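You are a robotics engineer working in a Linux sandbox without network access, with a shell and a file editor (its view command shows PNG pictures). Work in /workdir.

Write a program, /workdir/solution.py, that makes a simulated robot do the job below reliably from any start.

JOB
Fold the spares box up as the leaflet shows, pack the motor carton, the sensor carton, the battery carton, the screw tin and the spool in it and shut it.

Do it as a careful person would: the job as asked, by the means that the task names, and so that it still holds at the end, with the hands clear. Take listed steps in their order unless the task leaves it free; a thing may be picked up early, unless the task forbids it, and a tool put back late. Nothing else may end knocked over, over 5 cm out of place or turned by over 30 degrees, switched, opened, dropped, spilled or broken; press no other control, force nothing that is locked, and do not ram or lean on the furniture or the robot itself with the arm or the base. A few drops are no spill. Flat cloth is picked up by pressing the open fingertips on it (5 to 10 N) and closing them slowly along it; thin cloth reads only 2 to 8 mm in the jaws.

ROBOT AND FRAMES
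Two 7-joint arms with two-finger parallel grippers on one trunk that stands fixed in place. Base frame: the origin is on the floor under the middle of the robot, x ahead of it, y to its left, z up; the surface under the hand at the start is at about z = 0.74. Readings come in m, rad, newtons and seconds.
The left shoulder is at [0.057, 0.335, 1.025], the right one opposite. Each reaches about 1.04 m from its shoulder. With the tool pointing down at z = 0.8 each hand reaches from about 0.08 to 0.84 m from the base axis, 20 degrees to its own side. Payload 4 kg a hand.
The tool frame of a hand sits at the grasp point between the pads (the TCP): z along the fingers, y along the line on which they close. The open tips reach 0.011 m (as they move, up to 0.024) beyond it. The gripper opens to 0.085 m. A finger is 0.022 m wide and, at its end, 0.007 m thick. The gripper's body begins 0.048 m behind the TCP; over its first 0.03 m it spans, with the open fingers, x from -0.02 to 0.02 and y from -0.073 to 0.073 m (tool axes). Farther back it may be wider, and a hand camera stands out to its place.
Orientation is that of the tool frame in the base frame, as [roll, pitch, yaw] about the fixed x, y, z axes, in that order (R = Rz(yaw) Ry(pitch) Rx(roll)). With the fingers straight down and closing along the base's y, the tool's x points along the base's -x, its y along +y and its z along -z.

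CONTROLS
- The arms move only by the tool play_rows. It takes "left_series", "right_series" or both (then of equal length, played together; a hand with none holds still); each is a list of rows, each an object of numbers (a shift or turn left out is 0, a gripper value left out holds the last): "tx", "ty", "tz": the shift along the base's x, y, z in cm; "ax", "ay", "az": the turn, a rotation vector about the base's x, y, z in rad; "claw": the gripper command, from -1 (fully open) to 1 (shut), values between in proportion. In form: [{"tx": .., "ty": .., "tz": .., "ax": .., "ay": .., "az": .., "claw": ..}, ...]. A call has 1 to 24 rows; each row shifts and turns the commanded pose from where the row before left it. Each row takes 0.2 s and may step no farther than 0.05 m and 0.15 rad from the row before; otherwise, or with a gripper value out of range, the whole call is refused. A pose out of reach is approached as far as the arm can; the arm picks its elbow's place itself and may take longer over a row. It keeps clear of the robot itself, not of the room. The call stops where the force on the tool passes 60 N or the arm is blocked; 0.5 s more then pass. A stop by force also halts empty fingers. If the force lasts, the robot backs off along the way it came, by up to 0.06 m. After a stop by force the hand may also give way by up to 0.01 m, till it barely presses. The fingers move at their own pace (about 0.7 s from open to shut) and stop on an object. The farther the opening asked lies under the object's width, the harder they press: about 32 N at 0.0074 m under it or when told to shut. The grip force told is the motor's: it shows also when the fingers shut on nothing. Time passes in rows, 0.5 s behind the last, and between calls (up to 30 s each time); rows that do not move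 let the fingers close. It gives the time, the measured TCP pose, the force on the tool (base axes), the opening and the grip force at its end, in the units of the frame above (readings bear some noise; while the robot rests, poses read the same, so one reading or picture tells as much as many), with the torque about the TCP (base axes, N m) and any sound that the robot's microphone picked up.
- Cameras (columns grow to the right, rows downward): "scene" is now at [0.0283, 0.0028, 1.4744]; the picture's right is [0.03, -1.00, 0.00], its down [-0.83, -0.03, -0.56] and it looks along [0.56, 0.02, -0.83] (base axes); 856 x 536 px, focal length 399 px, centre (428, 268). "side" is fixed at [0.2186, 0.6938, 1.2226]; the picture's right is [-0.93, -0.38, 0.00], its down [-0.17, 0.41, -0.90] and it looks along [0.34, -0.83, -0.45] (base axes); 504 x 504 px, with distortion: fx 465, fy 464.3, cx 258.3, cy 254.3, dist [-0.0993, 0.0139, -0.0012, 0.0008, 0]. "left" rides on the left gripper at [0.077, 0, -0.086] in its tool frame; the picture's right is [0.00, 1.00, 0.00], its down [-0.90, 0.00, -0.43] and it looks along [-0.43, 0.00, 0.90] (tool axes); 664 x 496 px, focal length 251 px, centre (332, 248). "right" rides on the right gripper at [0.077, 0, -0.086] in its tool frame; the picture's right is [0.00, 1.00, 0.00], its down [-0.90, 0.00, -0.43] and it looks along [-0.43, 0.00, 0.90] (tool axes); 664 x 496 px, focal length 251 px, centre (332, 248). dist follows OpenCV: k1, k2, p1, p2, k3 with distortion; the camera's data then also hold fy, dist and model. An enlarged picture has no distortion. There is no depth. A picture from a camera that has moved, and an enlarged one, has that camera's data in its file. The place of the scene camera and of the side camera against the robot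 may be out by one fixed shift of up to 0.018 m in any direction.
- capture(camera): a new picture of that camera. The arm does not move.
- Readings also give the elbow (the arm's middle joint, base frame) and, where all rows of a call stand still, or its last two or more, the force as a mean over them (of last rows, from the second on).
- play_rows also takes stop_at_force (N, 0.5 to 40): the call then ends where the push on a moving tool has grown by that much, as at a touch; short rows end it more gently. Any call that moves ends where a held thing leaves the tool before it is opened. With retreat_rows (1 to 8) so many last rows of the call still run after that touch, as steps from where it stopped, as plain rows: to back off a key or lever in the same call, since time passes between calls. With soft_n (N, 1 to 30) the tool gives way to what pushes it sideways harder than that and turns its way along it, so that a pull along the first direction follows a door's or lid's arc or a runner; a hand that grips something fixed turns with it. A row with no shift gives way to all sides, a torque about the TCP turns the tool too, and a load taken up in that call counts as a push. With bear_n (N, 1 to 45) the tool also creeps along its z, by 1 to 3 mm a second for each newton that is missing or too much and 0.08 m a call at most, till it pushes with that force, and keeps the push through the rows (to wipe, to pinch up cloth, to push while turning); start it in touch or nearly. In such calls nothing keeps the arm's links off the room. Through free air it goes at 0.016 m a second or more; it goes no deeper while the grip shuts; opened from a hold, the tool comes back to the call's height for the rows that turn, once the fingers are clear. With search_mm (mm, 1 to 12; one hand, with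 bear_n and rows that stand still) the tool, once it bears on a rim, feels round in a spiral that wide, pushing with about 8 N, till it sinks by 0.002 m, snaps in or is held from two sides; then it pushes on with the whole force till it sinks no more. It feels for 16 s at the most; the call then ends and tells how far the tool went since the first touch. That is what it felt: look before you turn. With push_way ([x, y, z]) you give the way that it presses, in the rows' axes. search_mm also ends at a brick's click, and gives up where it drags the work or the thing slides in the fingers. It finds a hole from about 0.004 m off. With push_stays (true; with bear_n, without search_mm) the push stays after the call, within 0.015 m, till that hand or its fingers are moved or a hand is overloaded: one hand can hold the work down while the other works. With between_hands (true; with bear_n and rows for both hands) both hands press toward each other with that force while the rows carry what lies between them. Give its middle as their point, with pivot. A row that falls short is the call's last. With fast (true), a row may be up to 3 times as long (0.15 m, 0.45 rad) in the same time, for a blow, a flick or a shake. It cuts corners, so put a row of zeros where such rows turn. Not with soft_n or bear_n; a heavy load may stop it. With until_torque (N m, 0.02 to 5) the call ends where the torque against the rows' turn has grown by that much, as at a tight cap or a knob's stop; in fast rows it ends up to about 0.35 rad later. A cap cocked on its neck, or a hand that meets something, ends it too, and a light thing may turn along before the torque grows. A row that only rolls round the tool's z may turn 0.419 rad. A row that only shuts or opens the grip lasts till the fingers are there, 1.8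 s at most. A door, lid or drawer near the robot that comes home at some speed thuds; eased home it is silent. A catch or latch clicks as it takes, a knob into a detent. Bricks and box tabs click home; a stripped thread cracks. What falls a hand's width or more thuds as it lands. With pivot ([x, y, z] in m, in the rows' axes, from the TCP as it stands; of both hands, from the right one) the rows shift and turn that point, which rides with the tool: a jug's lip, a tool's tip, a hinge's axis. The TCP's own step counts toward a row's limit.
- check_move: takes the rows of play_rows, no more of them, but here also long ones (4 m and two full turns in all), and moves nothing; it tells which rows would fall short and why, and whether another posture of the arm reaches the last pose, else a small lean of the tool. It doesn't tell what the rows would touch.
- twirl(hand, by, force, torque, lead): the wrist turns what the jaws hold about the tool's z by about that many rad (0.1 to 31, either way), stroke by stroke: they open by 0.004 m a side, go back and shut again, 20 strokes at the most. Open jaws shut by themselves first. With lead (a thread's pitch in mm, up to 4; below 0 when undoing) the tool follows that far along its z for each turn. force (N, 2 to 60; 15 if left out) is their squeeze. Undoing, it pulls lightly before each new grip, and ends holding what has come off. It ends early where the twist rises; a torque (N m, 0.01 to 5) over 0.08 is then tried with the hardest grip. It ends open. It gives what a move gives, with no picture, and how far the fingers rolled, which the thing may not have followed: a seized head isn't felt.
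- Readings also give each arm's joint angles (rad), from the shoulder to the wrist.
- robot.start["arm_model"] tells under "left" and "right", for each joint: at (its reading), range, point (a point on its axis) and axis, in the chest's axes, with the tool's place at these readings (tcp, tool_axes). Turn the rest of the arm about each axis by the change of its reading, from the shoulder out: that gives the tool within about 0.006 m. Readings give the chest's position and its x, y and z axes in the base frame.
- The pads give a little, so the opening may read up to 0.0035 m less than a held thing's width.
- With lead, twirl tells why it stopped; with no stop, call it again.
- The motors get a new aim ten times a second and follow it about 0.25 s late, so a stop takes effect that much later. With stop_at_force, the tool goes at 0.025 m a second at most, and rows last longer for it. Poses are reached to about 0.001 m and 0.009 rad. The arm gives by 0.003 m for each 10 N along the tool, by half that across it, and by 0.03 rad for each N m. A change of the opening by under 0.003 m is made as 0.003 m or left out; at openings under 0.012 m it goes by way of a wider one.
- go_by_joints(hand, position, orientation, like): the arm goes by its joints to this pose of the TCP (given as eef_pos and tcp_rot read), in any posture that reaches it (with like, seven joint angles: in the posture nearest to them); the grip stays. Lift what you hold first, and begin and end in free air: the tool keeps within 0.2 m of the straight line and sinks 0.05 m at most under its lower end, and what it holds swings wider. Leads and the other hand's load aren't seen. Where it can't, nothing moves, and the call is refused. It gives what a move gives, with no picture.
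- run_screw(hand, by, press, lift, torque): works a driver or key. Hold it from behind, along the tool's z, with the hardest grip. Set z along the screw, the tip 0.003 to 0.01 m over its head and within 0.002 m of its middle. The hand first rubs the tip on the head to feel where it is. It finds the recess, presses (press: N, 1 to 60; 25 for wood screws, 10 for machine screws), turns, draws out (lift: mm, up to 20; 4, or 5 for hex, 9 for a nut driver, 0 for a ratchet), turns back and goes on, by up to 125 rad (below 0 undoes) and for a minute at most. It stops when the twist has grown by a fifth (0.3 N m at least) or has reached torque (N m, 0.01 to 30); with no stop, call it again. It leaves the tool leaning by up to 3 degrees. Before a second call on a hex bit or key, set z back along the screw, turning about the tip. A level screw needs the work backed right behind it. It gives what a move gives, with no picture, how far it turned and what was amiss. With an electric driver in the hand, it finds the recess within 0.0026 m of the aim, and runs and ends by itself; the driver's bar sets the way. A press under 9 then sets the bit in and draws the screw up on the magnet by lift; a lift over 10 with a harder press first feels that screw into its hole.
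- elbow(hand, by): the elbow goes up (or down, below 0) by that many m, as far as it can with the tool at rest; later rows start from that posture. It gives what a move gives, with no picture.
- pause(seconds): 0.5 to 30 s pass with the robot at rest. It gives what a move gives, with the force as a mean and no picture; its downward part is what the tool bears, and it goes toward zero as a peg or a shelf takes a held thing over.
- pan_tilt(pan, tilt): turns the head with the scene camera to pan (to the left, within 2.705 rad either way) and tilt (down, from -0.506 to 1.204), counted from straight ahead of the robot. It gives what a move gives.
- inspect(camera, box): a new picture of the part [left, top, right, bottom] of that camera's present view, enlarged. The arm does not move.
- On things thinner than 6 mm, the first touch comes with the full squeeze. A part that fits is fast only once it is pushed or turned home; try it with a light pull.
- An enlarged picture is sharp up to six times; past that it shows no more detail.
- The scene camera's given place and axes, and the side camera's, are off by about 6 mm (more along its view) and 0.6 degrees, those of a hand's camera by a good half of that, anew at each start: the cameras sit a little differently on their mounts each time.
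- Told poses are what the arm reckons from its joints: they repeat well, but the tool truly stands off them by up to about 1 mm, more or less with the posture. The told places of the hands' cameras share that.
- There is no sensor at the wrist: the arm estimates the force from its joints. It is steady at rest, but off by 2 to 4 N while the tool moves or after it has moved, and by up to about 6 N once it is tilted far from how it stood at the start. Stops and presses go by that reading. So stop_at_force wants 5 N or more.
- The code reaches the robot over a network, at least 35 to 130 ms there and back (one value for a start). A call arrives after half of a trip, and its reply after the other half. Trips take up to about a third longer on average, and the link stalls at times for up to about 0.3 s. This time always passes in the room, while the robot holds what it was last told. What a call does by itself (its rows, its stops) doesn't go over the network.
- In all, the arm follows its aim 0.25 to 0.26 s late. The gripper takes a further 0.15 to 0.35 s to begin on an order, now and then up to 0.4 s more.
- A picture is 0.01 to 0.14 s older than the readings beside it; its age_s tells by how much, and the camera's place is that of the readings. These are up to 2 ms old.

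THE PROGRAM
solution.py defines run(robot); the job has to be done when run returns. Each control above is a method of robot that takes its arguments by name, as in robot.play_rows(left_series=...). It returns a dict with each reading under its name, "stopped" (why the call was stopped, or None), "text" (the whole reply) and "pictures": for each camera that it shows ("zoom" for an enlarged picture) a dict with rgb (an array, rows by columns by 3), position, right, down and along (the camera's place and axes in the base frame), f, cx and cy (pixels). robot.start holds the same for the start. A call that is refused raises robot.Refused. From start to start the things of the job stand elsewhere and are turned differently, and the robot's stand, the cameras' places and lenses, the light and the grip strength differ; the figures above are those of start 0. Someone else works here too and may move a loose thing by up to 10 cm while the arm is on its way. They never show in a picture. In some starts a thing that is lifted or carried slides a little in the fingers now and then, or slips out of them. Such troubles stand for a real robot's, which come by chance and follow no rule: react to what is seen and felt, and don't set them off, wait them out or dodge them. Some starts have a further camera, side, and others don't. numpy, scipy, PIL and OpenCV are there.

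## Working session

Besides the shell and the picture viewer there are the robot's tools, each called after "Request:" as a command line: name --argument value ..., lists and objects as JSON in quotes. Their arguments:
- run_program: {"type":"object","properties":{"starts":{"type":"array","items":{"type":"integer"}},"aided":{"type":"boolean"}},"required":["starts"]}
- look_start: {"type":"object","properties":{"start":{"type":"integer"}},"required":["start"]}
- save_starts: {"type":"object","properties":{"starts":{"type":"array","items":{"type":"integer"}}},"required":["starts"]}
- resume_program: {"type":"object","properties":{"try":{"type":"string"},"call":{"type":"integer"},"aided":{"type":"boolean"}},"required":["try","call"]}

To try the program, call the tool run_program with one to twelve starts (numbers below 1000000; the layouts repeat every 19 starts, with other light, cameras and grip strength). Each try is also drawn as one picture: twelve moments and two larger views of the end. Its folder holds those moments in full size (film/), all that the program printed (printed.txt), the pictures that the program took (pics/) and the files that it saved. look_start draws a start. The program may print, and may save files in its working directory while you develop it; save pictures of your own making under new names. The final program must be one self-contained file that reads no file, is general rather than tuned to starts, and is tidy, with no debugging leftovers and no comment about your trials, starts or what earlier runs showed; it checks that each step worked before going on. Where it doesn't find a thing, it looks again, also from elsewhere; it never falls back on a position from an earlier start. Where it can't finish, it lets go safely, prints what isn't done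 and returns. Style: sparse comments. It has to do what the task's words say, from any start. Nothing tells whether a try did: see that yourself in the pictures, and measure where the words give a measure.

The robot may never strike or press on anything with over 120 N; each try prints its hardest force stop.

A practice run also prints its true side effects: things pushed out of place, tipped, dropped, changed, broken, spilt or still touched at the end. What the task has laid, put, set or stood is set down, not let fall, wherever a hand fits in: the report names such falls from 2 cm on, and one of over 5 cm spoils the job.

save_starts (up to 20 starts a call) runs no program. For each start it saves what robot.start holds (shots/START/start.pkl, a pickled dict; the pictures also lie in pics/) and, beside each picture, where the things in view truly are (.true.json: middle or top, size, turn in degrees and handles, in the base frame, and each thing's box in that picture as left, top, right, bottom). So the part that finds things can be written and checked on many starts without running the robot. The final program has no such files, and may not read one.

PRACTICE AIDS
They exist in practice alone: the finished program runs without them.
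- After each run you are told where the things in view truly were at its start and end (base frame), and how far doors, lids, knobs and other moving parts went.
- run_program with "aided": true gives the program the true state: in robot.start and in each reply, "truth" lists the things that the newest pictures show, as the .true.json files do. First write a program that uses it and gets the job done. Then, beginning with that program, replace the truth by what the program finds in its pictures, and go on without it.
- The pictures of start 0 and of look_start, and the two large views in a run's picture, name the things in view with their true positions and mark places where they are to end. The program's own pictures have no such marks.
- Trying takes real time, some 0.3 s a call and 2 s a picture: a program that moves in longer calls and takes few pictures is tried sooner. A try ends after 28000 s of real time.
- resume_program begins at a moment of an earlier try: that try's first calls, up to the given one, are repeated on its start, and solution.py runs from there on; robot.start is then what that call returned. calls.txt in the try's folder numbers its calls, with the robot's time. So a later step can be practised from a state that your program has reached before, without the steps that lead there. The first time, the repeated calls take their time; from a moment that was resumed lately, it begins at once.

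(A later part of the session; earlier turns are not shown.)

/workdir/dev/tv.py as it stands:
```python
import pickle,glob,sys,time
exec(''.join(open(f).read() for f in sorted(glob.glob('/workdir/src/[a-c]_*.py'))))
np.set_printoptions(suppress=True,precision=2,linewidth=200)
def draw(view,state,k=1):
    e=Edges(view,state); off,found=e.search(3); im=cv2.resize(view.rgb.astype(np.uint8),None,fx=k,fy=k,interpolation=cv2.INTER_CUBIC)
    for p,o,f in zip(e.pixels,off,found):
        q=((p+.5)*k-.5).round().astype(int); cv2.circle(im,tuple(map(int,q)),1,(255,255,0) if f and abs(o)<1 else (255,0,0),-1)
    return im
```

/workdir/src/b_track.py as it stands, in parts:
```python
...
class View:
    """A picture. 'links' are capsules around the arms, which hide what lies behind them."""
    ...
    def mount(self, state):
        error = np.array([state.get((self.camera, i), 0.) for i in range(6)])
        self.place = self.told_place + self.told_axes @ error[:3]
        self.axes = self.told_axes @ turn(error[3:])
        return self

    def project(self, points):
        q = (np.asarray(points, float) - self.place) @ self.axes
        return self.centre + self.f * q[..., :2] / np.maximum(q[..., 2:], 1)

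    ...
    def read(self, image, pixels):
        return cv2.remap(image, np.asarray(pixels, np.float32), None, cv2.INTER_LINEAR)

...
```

View /workdir/pics/m.png

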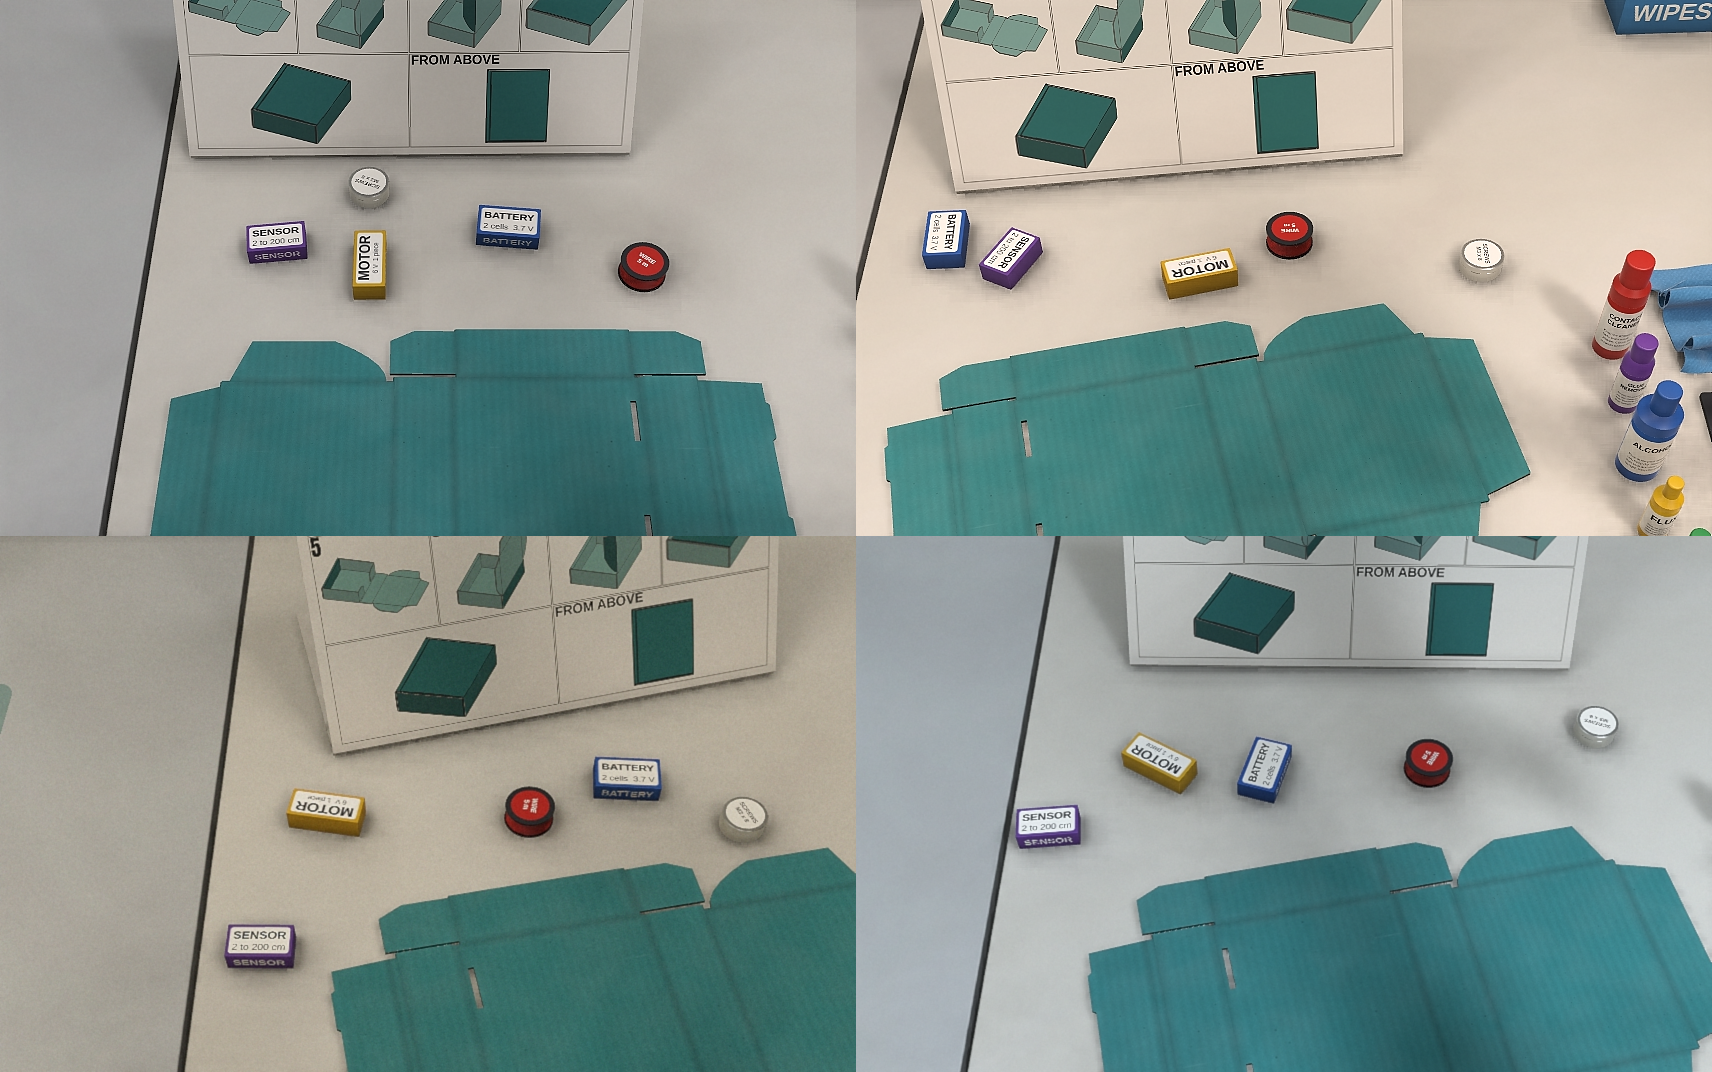

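```bash
cd /workdir; cat > dev/t3.py <<'EOF'
exec(open('/workdir/dev/tv.py').read())
rows=[]
for s in (1,3,12,16):
    D=pickle.load(open(f'runs/036_start{s}/data.pkl','rb')); st=pickle.load(open(f'runs/036_start{s}/st.pkl','rb'))
    a=[];b=[]
    for P in D['views'][9:]:
        t=D['truth'][P['item']]; c=np.array(t['centre'])*1000-TABLE; c[2]=t['size'][2]*1000
        g=np.stack(np.meshgrid(np.arange(40,-40,-.5),np.arange(40,-40,-.5),[0],indexing='ij'),-1)[:,:,0]+c
        for v in (View(P['name'],P),View('scene',D['views'][2])):
            v.mount(st); im=v.read(v.rgb,v.project(g)); im[80,::4]=(255,0,0); im[::4,80]=(255,0,0); a.append(im)
    rows.append(np.hstack(a))
im=np.vstack(rows); h=np.hstack([D['views'][9]['rgb'],D['views'][12]['rgb']])
cv2.imwrite('pics/m.png',np.vstack([im,np.pad(h,((0,0),(0,1600-h.shape[1]),(0,0)))])[...,::-1])
EOF
python3 dev/t3.py
```

```text
[ WARN:0@0.483] global loadsave.cpp:1063 imwrite_ Unsupported depth image for selected encoder is fallbacked to CV_8U.
```

View /workdir/pics/m.png

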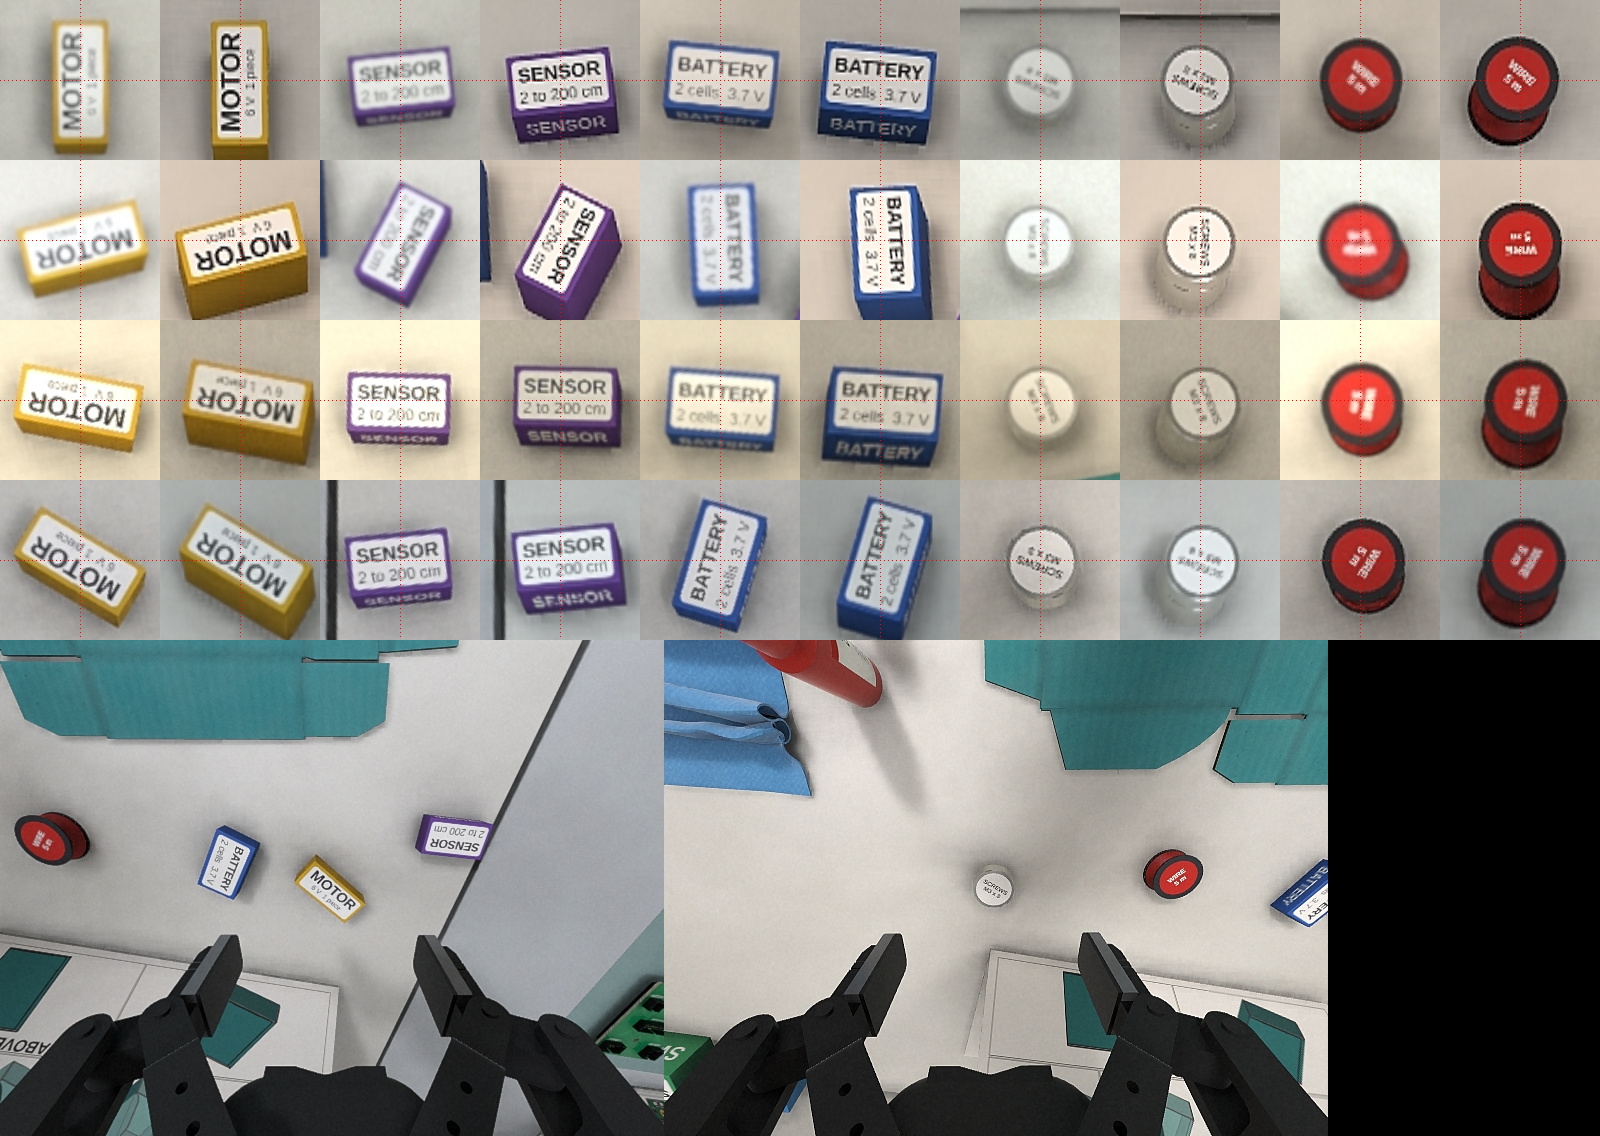

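```bash
cd /workdir; for f in e7 e11; do echo "=== $f"; cat dev/$f.py; done; for r in 013 014 016 019; do echo "== $r"; cut -c1-150 runs/${r}_start3/printed.txt | sed 's/ls=[0-9]* //;s/rs=[0-9]* //;s/~\?[lr][fb]e=[0-9]* //g' | tail -32; done
```

```text
=== e7
def run(robot):
    B=Rig(robot); B.cmd['left']=B.pose('left')
    u=-Y; nose=(0,u*42.5,11)
    z=lean(u,38); Q=lambda s,h:B.Q('F',u*s+Z*h,z,0,nose)
    B.go(F=[Q(190,40),Q(190,7)])
    for s,h in ((168,8),(160,25),(148,42),(135,50),(118,48),(103,40),(90,40),(76,42)):
        B.go(F=[Q(s,h)],step=.007); B.rep('lift','F',nose)
    B.snap('a',at=(0,-80,40),size=.12); B.wait(6)
    B.go(F=[Q(110,35),Q(140,35)],step=.012); B.rep('free','F',nose)
    B.snap('b',at=(0,-80,40),size=.12)
    B.go(F=[Q(165,70),Q(165,125),Q(220,125)])
    def K(s,h,w,lam): return B.Q('F',u*s+Z*h,lean(u,lam),0,(0,-u*w/2,reach(w)),w)
    B.go(F=[K(150,125,60,25),K(150,76,60,25)])
    for k in ((115,77,60,25),(90,81,60,25),(66,80,60,25),(48,69,60,25),(40,51,58,25),(41,41,45,22),(48,29,34,17),(56,22,24,10),(62,19,16,4),(68,17,9,0),(68,17,0,0)):
        B.go(F=[K(*k)]*2,step=.007); B.rep('over','F',(0,-u*k[2]/2,reach(k[2]))); print('   w',B.last['left_width'],B.last['left_finger_force'])
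        if k[0] in(48,62): B.snap('c%d'%k[1],at=(0,-80,40),size=.12)
    B.wait(3)
    B.go(F=[B.rel('F',0*Z,claw(40))]*4); B.rep('open')
    B.free('F',70); B.rep('end')
    B.snap('d',at=(0,-80,40),size=.12)
=== e11
def front(B):
    u=-Y; nose=(0,u*42.5,11)
    B.press('L',[0,30,3],lean(Y,30),0,36,pre=u*6); B.locate()
    Q=lambda s,h,lam:B.Q('F',u*s+Z*h,lean(u,lam),0,nose)
    def arc(c,a,r,lam,off=1.5):
        a=rad(a); return Q(c[0]+r*np.cos(a)+off*np.sin(a),c[1]+r*np.sin(a)-off*np.cos(a),lam)
    B.travel('F',u*184+Z*10,lean(u,3),0,nose,85)
    B.go(F=[Q(184,-5,3)],stop_at_force=6); z0=B.at('F',nose)[2]
    way=[Q(s,z0-1,3) for s in(175,168,162)]+[Q(s,z0+h,3) for s,h in((162,5),(161,12),(158,24),(152,36),(145,42))]
    B.go(F=way); B.rep('lifted','F',nose); B.wait(1)
    B.go(F=[Q(190,40,38),Q(190,7,38)]); B.rep('free','F',nose); B.locate()
    B.go(F=[Q(168,7,38)],step=.012)
    for a,r in((25,42),(45,42),(65,41),(85,40),(105,38),(120,37),(135,36)):
        B.go(F=[arc((124.6,5),a,r,38)],step=.012); B.rep('pre','F',nose)
    B.wait(5)
    B.go(F=[arc((124.6,5),a,42,38) for a in(110,80,50,25)]+[Q(150,5,30)],step=.02); B.rep('free','F',nose); B.locate()
    for k in((130,5,30),(122,5,30),(116,5,30)):
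        B.go(F=[Q(*k)],step=.007); B.rep('push','F',nose)
    for a,lam in((12,30),(22,32),(35,36),(50,40),(65,45),(80,48),(91,50)):
        B.go(F=[arc((76.7,1.5),a,40,lam)],step=.007); B.rep('up','F',nose)
    def K(h,w,lam): return B.Q('F',u*78+Z*h,lean(u,lam),0,(0,u*w/2,reach(w)),w)
    for k in((42,72,50),(42,58,50),(42,46,50),(42,46,29),(36,46,21),(28,43,13),(22,37,6),(17,28,0),(14,18,0),(14,10,0)):
        B.go(F=[K(*k)]*2,step=.007,turn=.08); B.rep('over','F',(0,u*k[1]/2,reach(k[1]))); print('   w',B.last['left_width'],B.last['left_finger_force'])
        if k[0]==36: B.snap('c',at=(0,-80,40),size=.12)
    B.go(F=[B.rel('F',0*Z,1)]*3); B.rep('pinch'); B.wait(2)
    B.go(F=[B.rel('F',0*Z,claw(40))]*4); B.rep('open')
    B.free('F',70); B.rep('end')
    B.snap('d',at=(0,-80,40),size=.12)
def run(robot):
    B=Rig(robot); front(B)
== 013
6 squared [  4.7  59.1 -11.3] F [-3.1  1.7  9.4]  [0. 0. 1.] -174.0
14 lifted [118.4 -37.7  33.7] F [11.7 -3.7  2. ] [-5.1 -0.5  1. ] -176.0
16 free [149.5 -35.5  38.5] F [-1.2  0.3 -1.3] [-5.1 -0.5  1. ] -176.0
18 held [ 66.3 -36.7  22.6] F [ 4.1 -2.9  6.7] rbe=-12 rfe=-12 [-0.1 -1.   1. ] -176.0
19 side [108.3 -35.9  28.2] F [ 0.2 -1.5  1.5] rbe=-1 rfe=-1 [-0.1 -1.   1. ] -176.0
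28 lifted [-117.1  -39.5   37.6] F [-8.5 -2.4  3.2] rbe=-1 ~rfe=-1 [ 1.9 -1.1  1. ] -174.0
30 free [-148.4  -35.1   36.6] F [ 1.2 -0.3 -1.1] rbe=-1 ~rfe=-1 [ 1.9 -1.1  1. ] -174.0
32 held [-68.4 -36.2  22.8] F [-5.4 -1.   5.3] rbe=-1 lbe=-8 ~rfe=-1 lfe=-8 [-1.   0.1  1. ] -174.0
33 side [-106.9  -35.6   27.4] F [ 1.7  0.4 -0.5] rbe=-1 lbe=-1 ~rfe=-1 lfe=-1 [-1.1 -0.9  1. ] -174.0
41 ear held [-68.6 -46.1  14.6] F [ 0.4 -0.5 -1.8] rbe=-1 lbe=-1 ~rfe=-1 [-1.1 -0.9  1. ] -174.0
43 ear [ -70.6 -100.8   14.5] F [ 2.4  0.  -1.1] rbe=-1 lbe=-1 ~rfe=-1 [-1.1 -0.9  1. ] -174.0
46 ear held [ 67.  -46.2  14.7] F [ 0.  -0.7 -1.5] rbe=-1 lbe=-1 [-1.   0.1  1. ] -174.0
48 ear [  69.8 -101.    14.9] F [-0.   0.5 -1.2] rbe=-1 lbe=-1 [-1.1 -0.9  1. ] -174.0
58 ear held [-66.2  46.3  13.5] F [ 0.4  1.6 -0.2] ~rbe=-1 [0. 0. 1.] -174.0
60 ear [-67.9 100.3  12.3] F [-0.4  1.1  0. ] ~rbe=-1 [0. 0. 1.] -174.0
63 ear held [69.8 45.7 13.1] F [0.1 0.1 0.8] [-0.9  1.1  1. ] -174.0
65 ear [ 71.6 100.9  13.6] F [ 1.5  0.5 -0.8] [-0.9  1.1  1. ] -174.0
71 end [   0.3 -218.8  231.3] F [ 2.5  1.  -0.9] ~[-0.9  1.1  2. ] -174.0
== 014
7 push [  -0.6 -177.6   -0. ] F [  0.2 -12.7   5.4] ~[-0.1 -1.   1. ] -174.0
8 lift [  -0.7 -177.1    4. ] F [ -1.7 -13.4  -1.1] iw=2 wt=2 ~[-0.1 -1.   1. ] -174.0
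9 lift [  -1.  -175.6   11.4] F [ -0.4 -13.   -1.4] iw=6 wt=6 ~fw=1 [-1.   0.1  1. ] -174.0
10 lift [  -0.8 -171.8   23. ] F [  1.2 -14.3  -0.1] iw=12 wt=12 ~fw=2 [-1.   0.1  1. ] -174.0
11 lift [  -0.9 -162.2   36.2] F [  1.1 -10.    3.3] iw=18 wt=27 ~[-1.   0.1  1. ] -174.0
12 lift [  -0.9 -146.4   44.2] F [-0.4 -2.3 -2.8] iw=3 wt=16 ~[-1.   0.1  1. ] -174.0
13 lift [  -0.1 -134.1   52.2] F [-0.6 -2.  -1.6] iw=3 wt=16 ~[-1.1 -0.9  1. ] -174.0
14 lift [   0.  -118.9   58.6] F [ 1.1 -1.1 -2.6] iw=3 wt=16 ~[-1.1 -0.9  1. ] -174.0
15 lift [  -0.3 -104.    62.7] F [ 3.7 -1.1 -0.5] iw=3 wt=16 ~[-1.1 -0.9  1. ] -174.0
19 free [  -1.  -173.9   39.4] F [ 1.5 -1.6 -0.4] iw=3 wt=16 ~[-2.2 -1.8  1. ] -174.0
== 016
2 under [   0.8 -165.1    7. ] F [ 3.4 -0.7  0.5] iw=3 wt=16 [0. 0. 1.] -174.0
3 under [   0.3 -150.1    7.4] F [ 1.  -0.4 -1.3] iw=6 wt=20 fw=4 [0. 0. 1.] -174.0
4 under [   0.4 -138.3    7.6] F [ 2.  -1.4 -3.6] iw=7 wt=23 fw=6 [0. 0. 1.] -174.0
5 under [   0.2 -132.1    9.6] F [ 2.7 -7.9  0.2] iw=10 wt=31 fw=4 [0. 0. 1.] -174.0
6 under [  -0.3 -128.    11.6] F [  2.4 -15.    0.9] iw=9 wt=32 fw=9 [0. 0. 1.] -174.0
9 up [  -1.1 -124.7   18.9] F [  2.6 -18.6   2.6] iw=6 wt=30 fw=18 [-0.9  1.1  1. ] -174.0
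10 up [  -0.3 -113.3   27.3] F [ 0.7 -9.7  1.5] iw=6 wt=23 fw=36 [-0.9  1.1  1. ] -174.0
11 up [   1.2 -102.2   32.8] F [ 3.7 -1.5 -1.3] iw=5 wt=18 fw=52 [-0.9  1.1  1. ] -174.0
13 up [  1.1 -92.5  38.2] F [ 1.1 -3.2 -1.5] iw=5 wt=18 fw=67 [-0.9  1.1  1. ] -174.0
14 up [  1.1 -82.5  41.5] F [-1.6 -3.1 -0.9] iw=5 wt=18 fw=81 [-0.9  1.1  1. ] -174.0
15 up [  0.9 -76.1  41.8] F [ 1.6 -3.2  0.6] iw=5 wt=18 fw=90 [-0.9  1.1  1. ] -174.0
== 019
21 push [   1.  -131.2    3.7] F [  2.9 -16.3   0.7] iw=77 wt=10 ~[0. 0. 1.] -174.0
22 push [   0.6 -130.5    3.8] F [  2.5 -22.2   1.1] iw=85 wt=11 ~[0. 0. 1.] -174.0
23 up [   0.1 -130.1    6.4] F [  4.1 -20.3  -0.4] iw=86 wt=12 ~fw=3 [0. 0. 1.] -174.0
24 up [  -0.1 -128.1   14.7] F [  3.9 -19.7   0.6] iw=86 wt=13 ~fw=11 [-0.9  1.1  1. ] -174.0
25 up [  -0.4 -123.8   25.2] F [  5.5 -18.8   4.1] iw=86 wt=15 ~fw=22 [-0.9  1.1  1. ] -174.0
26 up [  -0.7 -117.1   36.2] F [  5.1 -20.9  12.4] iw=86 wt=15 ~fw=35 [-0.9  1.1  1. ] -174.0
27 up [  0.2 -95.8  37.4] F [-0.6 -2.7 -0.2] iw=71 wt=8 ~fw=64 [-0.9  1.1  1. ] -174.0
28 up [ -0.  -86.8  39.6] F [ 0.9 -3.4  1.3] iw=71 wt=8 ~fw=73 [-0.9  1.1  1. ] -174.0
29 up [  0.6 -78.7  40.9] F [ 2.5 -2.4 -0.5] iw=71 wt=8 ~fw=85 [-0.9  1.1  1. ] -174.0
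30 over [  0.5 -77.9  40.7] F [2.9 0.6 0.1] iw=71 wt=8 ~fw=86 [-0.9  1.1  1. ] -174.0
   w 0.0729 1.3
31 over [  0.3 -78.2  40.9] F [ 1.5 -0.6  0.1] iw=71 wt=8 ~fw=86 [-0.9  1.1  1. ] -174.0
   w 0.0583 1.7
32 over [  0.6 -78.1  41.2] F [ 1.9  0.2 -0.9] iw=71 wt=8 ~fw=86 [-0.9  1.1  1. ] -174.0
   w 0.0467 1.5
33 over [  1.  -78.1  41.6] F [ 2.  -0.9 -0.8] iw=74 wt=8 ~fw=87 [-0.9  1.1  1. ] -174.0
   w 0.0467 1.0
34 over [  1.3 -77.2  35.4] F [ 1.8 -0.9  1.7] iw=88 wt=10 ~fw=88 [-0.9  1.1  1. ] -174.0
   w 0.0467 0.6
37 over [  1.4 -77.4  28.5] F [ 2.4 -1.5  2.1] iw=103 wt=13 ~fw=89 [-0.9  1.1  1. ] -174.0
   w 0.0432 1.4
38 over [  1.1 -76.6  25.8] F [5.7 0.  9.2] iw=110 wt=17 ~fw=89 [-1.   0.1  1. ] -174.0
   w 0.0397 7.8
39 over [  1.2 -75.5  23.8] F [ 4.5  0.6 12.6] iw=115 wt=24 ~fw=89 [-1.   0.1  1. ] -174.0
   w 0.0327 13.4
40 over [  0.8 -72.5  20.4] F [ 3.8  7.2 12.3] iw=117 wt=30 ~fw=90 [-1.   0.1  1. ] -174.0
   w 0.0284 22.3
41 over [  0.6 -71.8  18.7] F [0.3 7.7 8.3] iw=119 wt=38 ~fw=90 [-1.   0.1  1. ] -174.0
   w 0.0219 23.9
42 pinch [  0.7 -73.1  14.8] F [-0.4  2.5  1.4] iw=122 wt=57 ~fw=91 [-1.   0.1  1. ] -174.0
44 open [  1.5 -71.6  14.1] F [ 2.3  3.1 -1.2] iw=107 wt=45 ~fw=88 [-1.   0.1  1. ] -174.0
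45 end [  0.9 -73.3  84. ] F [ 0.4 -0.1 -3.5] iw=72 wt=30 fw=52 [-1.   0.1  1. ] -174.0
```

```bash
cd /workdir; for r in 024 026 027; do echo "== $r"; cut -c1-190 runs/${r}_start3/printed.txt | sed 's/left side=[0-9.]* //;s/right side=[0-9.]* //' | tail -22; done
```

```text
== 024
4 held inner wall=119.9 wall top=59.6 front wall=90.5 w 0.0092 F [  1.5 -72.9  14.5] [-0.4  3.  -1.9] L [-75.4 -48.3   5.6] [1.2 2.2 3.1]
5 open inner wall=109.7 wall top=47.4 front wall=88.7 w 0.0451 F [  1.9 -72.8  14.8] [ 0.2  1.6 -2.2] L [-76.2 -49.    5.6] [ 6.6  5.3 20.2]
6 up inner wall=109.7 wall top=47.3 front wall=88.7 w 0.0451 F [  1.9 -73.1  75.6] [-0.6 -0.1 -1. ] L [-76.2 -49.1   5.6] [ 6.3  5.2 20.3]
10 press inner wall=109.7 wall top=47.3 front wall=88.7 w 0.0 F [ 10.  -71.7  59.4] [ 2.7 -0.9 -1.2] L [-76.4 -49.2   5.6] [ 6.9  5.8 21.6]
11 press inner wall=109.9 wall top=46.8 front wall=88.7 w 0.0 F [  9.7 -72.1  54.1] [ 4.  -1.3  6.4] L [-76.5 -49.1   5.7] [ 6.8  5.6 21.5]
12 press inner wall=108.6 wall top=48.2 front wall=88.7 w 0.0 F [  9.5 -72.4  53.7] [ 4.2 -3.  13.1] L [-76.5 -49.1   5.7] [ 6.5  5.4 21.2]
13 press inner wall=108.1 wall top=48.7 front wall=88.7 w 0.0 F [  9.3 -71.6  53.9] [ 6.1 -2.8 20.6] L [-76.5 -49.1   5.7] [ 6.2  5.4 21.4]
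14 press inner wall=89.7 wall top=68.8 front wall=90.3 w 0.0 F [  9.2 -68.5  51.5] [ 5.1  0.6 24. ] L [-76.5 -49.1   5.7] [ 6.1  5.2 20.8]
15 press inner wall=81.0 wall top=77.4 front wall=90.0 w 0.0 F [  9.1 -68.1  50.4] [ 5.   0.7 28.3] L [-76.6 -49.2   5.8] [ 6.5  5.4 21.2]
16 press inner wall=75.6 wall top=85.6 front wall=90.5 w 0.0 F [  8.9 -67.3  49.3] [ 6.   0.7 34.3] L [-76.6 -49.2   5.8] [ 7.3  5.8 21.3]
17 lift inner wall=69.7 wall top=91.3 front wall=88.7 w 0.0 F [  8.8 -68.7  48.9] [ 6.8 -0.4 32.6] L [-76.5 -49.1   5.9] [ 6.6  5.3 18.7]
18 push inner wall=69.7 wall top=91.4 front wall=88.8 w 0.0 F [  8.7 -68.7  48.9] [ 6.5 -0.5 32.5] L [-76.6 -49.2   5.8] [ 9.9 11.8 20.2]
19 push inner wall=69.4 wall top=91.6 front wall=88.8 w 0.0 F [  8.3 -68.9  48.9] [ 6.4 -1.4 33. ] L [-77.3 -50.7   5.7] [ 7.2 13.7 19.2]
20 push inner wall=69.1 wall top=91.8 front wall=88.8 w 0.0 F [  8.1 -69.   48.5] [ 5.7 -1.4 32.7] L [-78.8 -53.8   5.7] [ 6.  16.  19.8]
21 push inner wall=69.0 wall top=91.9 front wall=88.8 w 0.0 F [  7.6 -69.6  48.4] [ 4.6 -1.9 32.3] L [-79.7 -56.5   5.7] [ 6.1 15.8 20. ]
22 push inner wall=68.9 wall top=92.0 front wall=88.8 w 0.0 F [  7.2 -70.1  48.4] [ 4.6 -2.5 32.4] L [-80.6 -58.8   5.7] [ 4.2 18.4 20.2]
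23 push inner wall=68.8 wall top=92.1 front wall=88.7 w 0.0 F [  7.1 -70.9  48.3] [ 4.3 -3.2 32.3] L [-81.5 -62.    5.6] [ 4.4 19.2 19.9]
25 L off inner wall=68.7 wall top=92.1 front wall=88.7 w 0.0 F [  7.  -70.9  48.3] [ 4.7 -3.  32.9] L [-74.2 -46.2   5.7] [ 0.4 -0.7  5.7]
26 F off inner wall=73.9 wall top=67.4 front wall=86.1 w 0.0 F [  9.8 -71.9  91.1] [ 0.6 -1.2 -1.1] L [-74.3 -45.6   5.7] [1.7 0.  6.2]
== 026
1  wall top=91.6 inner wall=69.4 front wall=88.8 w 0.0 23.7 F [ 10.  -67.7  48.8] [ 5.8 -0.8 32.9]
2 off wall top=74.2 inner wall=84.4 front wall=88.1 w 0.0 22.9 F [ 11.3 -71.3  71.1] [ 0.8  0.9 -2.4]
4 down wall top=73.2 inner wall=85.4 front wall=88.1 w 0.0505 0.0 F [ 20.2 -65.5  13. ] [ 0.  -1.8  0.8]
5 shut wall top=73.0 inner wall=85.5 front wall=88.1 w 0.0365 0.0 F [ 19.6 -66.2  15.6] [ 1.3 -0.3 -0.1]
6 shut wall top=73.0 inner wall=85.6 front wall=88.1 w 0.0284 0.1 F [ 19.4 -68.5  15.9] [ 2.   0.6 -1.1]
7 shut wall top=72.8 inner wall=92.0 front wall=88.5 w 0.0208 0.6 F [ 20.1 -70.   16.2] [ 2.1  3.1 -2.3]
8 shut wall top=72.7 inner wall=97.3 front wall=89.0 w 0.0159 0.7 F [ 19.7 -71.   16.4] [ 2.   3.  -2.5]
9 shut wall top=71.8 inner wall=100.9 front wall=89.2 w 0.0135 3.6 F [ 19.7 -71.5  16.3] [ 1.   3.2 -1.9]
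10 shut wall top=71.2 inner wall=108.9 front wall=89.9 w 0.0092 26.8 F [ 19.5 -73.6  16.3] [-0.3 -1.8  1.5]
11 drag wall top=71.2 inner wall=108.9 front wall=90.0 w 0.0092 26.5 F [ 19.5 -73.5  16.3] [ 1.6 -3.5  9.6]
12 drag wall top=71.3 inner wall=108.9 front wall=90.1 w 0.0092 26.1 F [ 19.4 -73.4  16.3] [ 3.5 -4.8 17.8]
13 drag wall top=71.5 inner wall=108.7 front wall=90.3 w 0.0092 26.5 F [ 19.5 -73.4  16.2] [ 5.  -5.7 23.4]
14 drag wall top=72.9 inner wall=107.3 front wall=90.4 w 0.0092 26.2 F [ 19.1 -73.5  15.1] [ 6.6 -7.5 31.3]
15 open wall top=72.6 inner wall=106.2 front wall=89.7 w 0.0305 0.0 F [ 19.4 -72.6  13.5] [0.3 0.6 0. ]
== 027
['stopped', 'text', 't', 'left_eef_pos', 'left_tcp_rot', 'left_force', 'left_mean force', 'left_ft_torque', 'left_width', 'left_finger_force', 'left_joint angles', 'left_elbow', 'right_eef_p
1 off inner wall=106.2 front wall=89.7 wall top=72.6 w 0.0305 0.1 F [ 20.9 -73.3  83.9] [ 2.   0.7 -0.3]
2 L off inner wall=106.2 front wall=89.7 wall top=72.6 w 0.0305 0.0 F [ 20.4 -72.8  82.8] [2.5 0.2 0.3]
4 press inner wall=106.1 front wall=89.7 wall top=72.6 w 0.0 20.6 F [ 20.6 -72.4  52.7] [2.7 1.8 0.4]
5 press inner wall=102.7 front wall=89.7 wall top=76.2 w 0.0 21.3 F [ 20.5 -72.3  51.9] [4.1 0.8 6.1]
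  !! 6 ['heard: click, click']
6 press inner wall=98.0 front wall=90.4 wall top=81.1 w 0.0 19.3 F [ 20.4 -71.2  51.2] [ 5.6 -0.3 12.3]
7 press inner wall=98.0 front wall=90.5 wall top=81.1 w 0.0 19.0 F [ 20.4 -70.9  51.1] [ 7.3 -1.3 19.5]
8 press inner wall=95.3 front wall=90.6 wall top=84.0 w 0.0 18.8 F [ 20.4 -70.9  50.8] [ 9.  -2.5 27.1]
9 press inner wall=91.7 front wall=90.6 wall top=88.4 w 0.0 18.6 F [ 20.4 -70.7  50.5] [10.6 -3.8 35.1]
 [-0.007, 1.237, -1.082, 1.253, 0.44, 0.689, 2.557]
right_elbow: [0.4559, -0.341, 1.168]
left joints allow a turn about the tool's z of: [1.222, -6.283]
chest position: [-0.0007, -0.0, 1.0249]
chest axes: [[1.0, 0.0, 0.0008], [0.0, 1.0, 0.0001], [-0.0008, -0.0001, 1.0]]
head pan, tilt: [0.01, 0.894] ['stopped', 'text', 't', 'left_eef_pos', 'left_tcp_rot', 'left_force', 'left_ft_torque', 'left_width', 'left_finger_force', 'left_joint angles', 'left_elbow', '
10 off inner wall=91.4 front wall=89.4 wall top=87.8 w 0.0 21.4 F [ 20.4 -72.1 102.8] [ 1.6 -1.  -2.2]
12  inner wall=91.4 front wall=89.4 wall top=87.8 w 0.0 21.2 F [  -0.  -220.2  230.2] [ 1.5 -0.6 -2. ]
```

```bash
cd /workdir; grep -h '!!' runs/*/printed.txt | sed 's/^ *!! [0-9]* //' | cut -c1-260 | sed 's/[0-9.]\+/N/g' | sort | uniq -c | sort -rn | head -20; head -c 1500 runs/035_start3/calls.txt; ls runs/035_start3; nproc; free -g | head -2
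```

```text
     45 ['hardest press of base, trunk or arm so far: N N', 'stops so far: N']
     15 ['left hand out of reach, approached as far as the arm can: row N (row N: joint N at its end (N is at the shoulder); short by N m and N rad)']
      8 ['stops so far: N, the hardest at N N', 'stopped in row N (right hand): the force on the tool passed its limit at N N (the readings are from after the stop); the commanded pose is now the measured one']
      7 ['right hand out of reach, approached as far as the arm can: row N (row N: joint N at its end (N is at the shoulder); short by N m and N rad)']
      6 ['stops so far: N', 'stopped in row N (right hand): the arm was blocked (hand on the other arm); the commanded pose is now the measured one']
      3 ['stops so far: N, the hardest at N N']
      2 ['right hand out of reach, approached as far as the arm can: row N (row N: joint N, N at its end (N is at the shoulder); short by N m and N rad)']
      1 ['the left wrist leant on something, up to N N', 'hardest press of base, trunk or arm so far: N N', 'stops so far: N']
      1 ['the left wrist leant on something, up to N N', 'hardest press of base, trunk or arm so far: N N', 'stops so far: N', 'stopped in row N (left hand): the arm was blocked (hand on the other arm); the commanded pose is now the measured one']
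      1 ['right hand out of reach, approached as far as the arm can: row N (row N: the arm would meet the other arm; short by N m and N rad)']
      1 ['heard: click, click']
1 5.4 s play_rows
2 8.5 s play_rows
3 11.1 s play_rows
4 12.6 s play_rows
5 13.9 s play_rows
6 15.7 s play_rows
7 16.6 s play_rows
8 18.8 s play_rows
9 20.1 s play_rows
10 21.5 s play_rows
11 22.7 s play_rows
12 26.0 s play_rows
13 27.4 s play_rows
14 29.9 s play_rows
15 32.5 s pause
16 33.3 s play_rows
17 37.5 s play_rows
18 48.1 s pause
19 50.0 s play_rows
20 50.9 s play_rows
21 51.7 s play_rows
22 53.6 s play_rows
23 54.8 s play_rows
24 56.2 s play_rows
25 57.3 s play_rows
26 60.0 s play_rows
27 61.5 s play_rows
28 64.1 s play_rows
29 66.7 s pause
30 67.6 s play_rows
31 72.0 s play_rows
32 82.5 s pause
33 84.3 s play_rows
34 86.0 s play_rows
35 86.8 s play_rows
36 88.7 s play_rows
37 90.0 s play_rows
38 91.4 s play_rows
39 93.4 s play_rows
40 97.1 s play_rows
41 105.6 s pause
42 105.7 s inspect
43 107.8 s play_rows
44 110.4 s play_rows
45 113.5 s play_rows
46 122.1 s pause
47 122.2 s inspect
48 124.3 s play_rows
49 125.0 s play_rows
50 130.5 s play_rows
51 134.1 s play_rows
52 140.3 s play_rows
53 143.9 s play_rows
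54 145.3 s play_rows
55 146.6 s play_rows
56 149.2 s play_rows
57 152.9 s play_rows
58 161.5 s pause
59 161.6 s inspect
60 164.4 s play_rows
61 167.8 s play_rows
62 170.9 s play_rows
63 179.4 s pause
64 179.5 s inspect
65 181.6 s play_rows
66 182.3 s play_rows
67 184.9 s play_rows
68 191.0 s play_rows
69 194.4 s play_rows
70 194.4 s inspect
71 194.6 s inspect
72 197.2 s play_rows
73 198.7 s play_rows
74 200.0 s play_rows
75 201.2 s play_rows
76 204.1 s play_rowsa.png
b.png
c.png
calls.txt
d.png
e.png
film
film.png
pics
printed.txt
solution.py
2
               total        used        free      shared  buff/cache   available
Mem:               3           0           3           0           0           3
```

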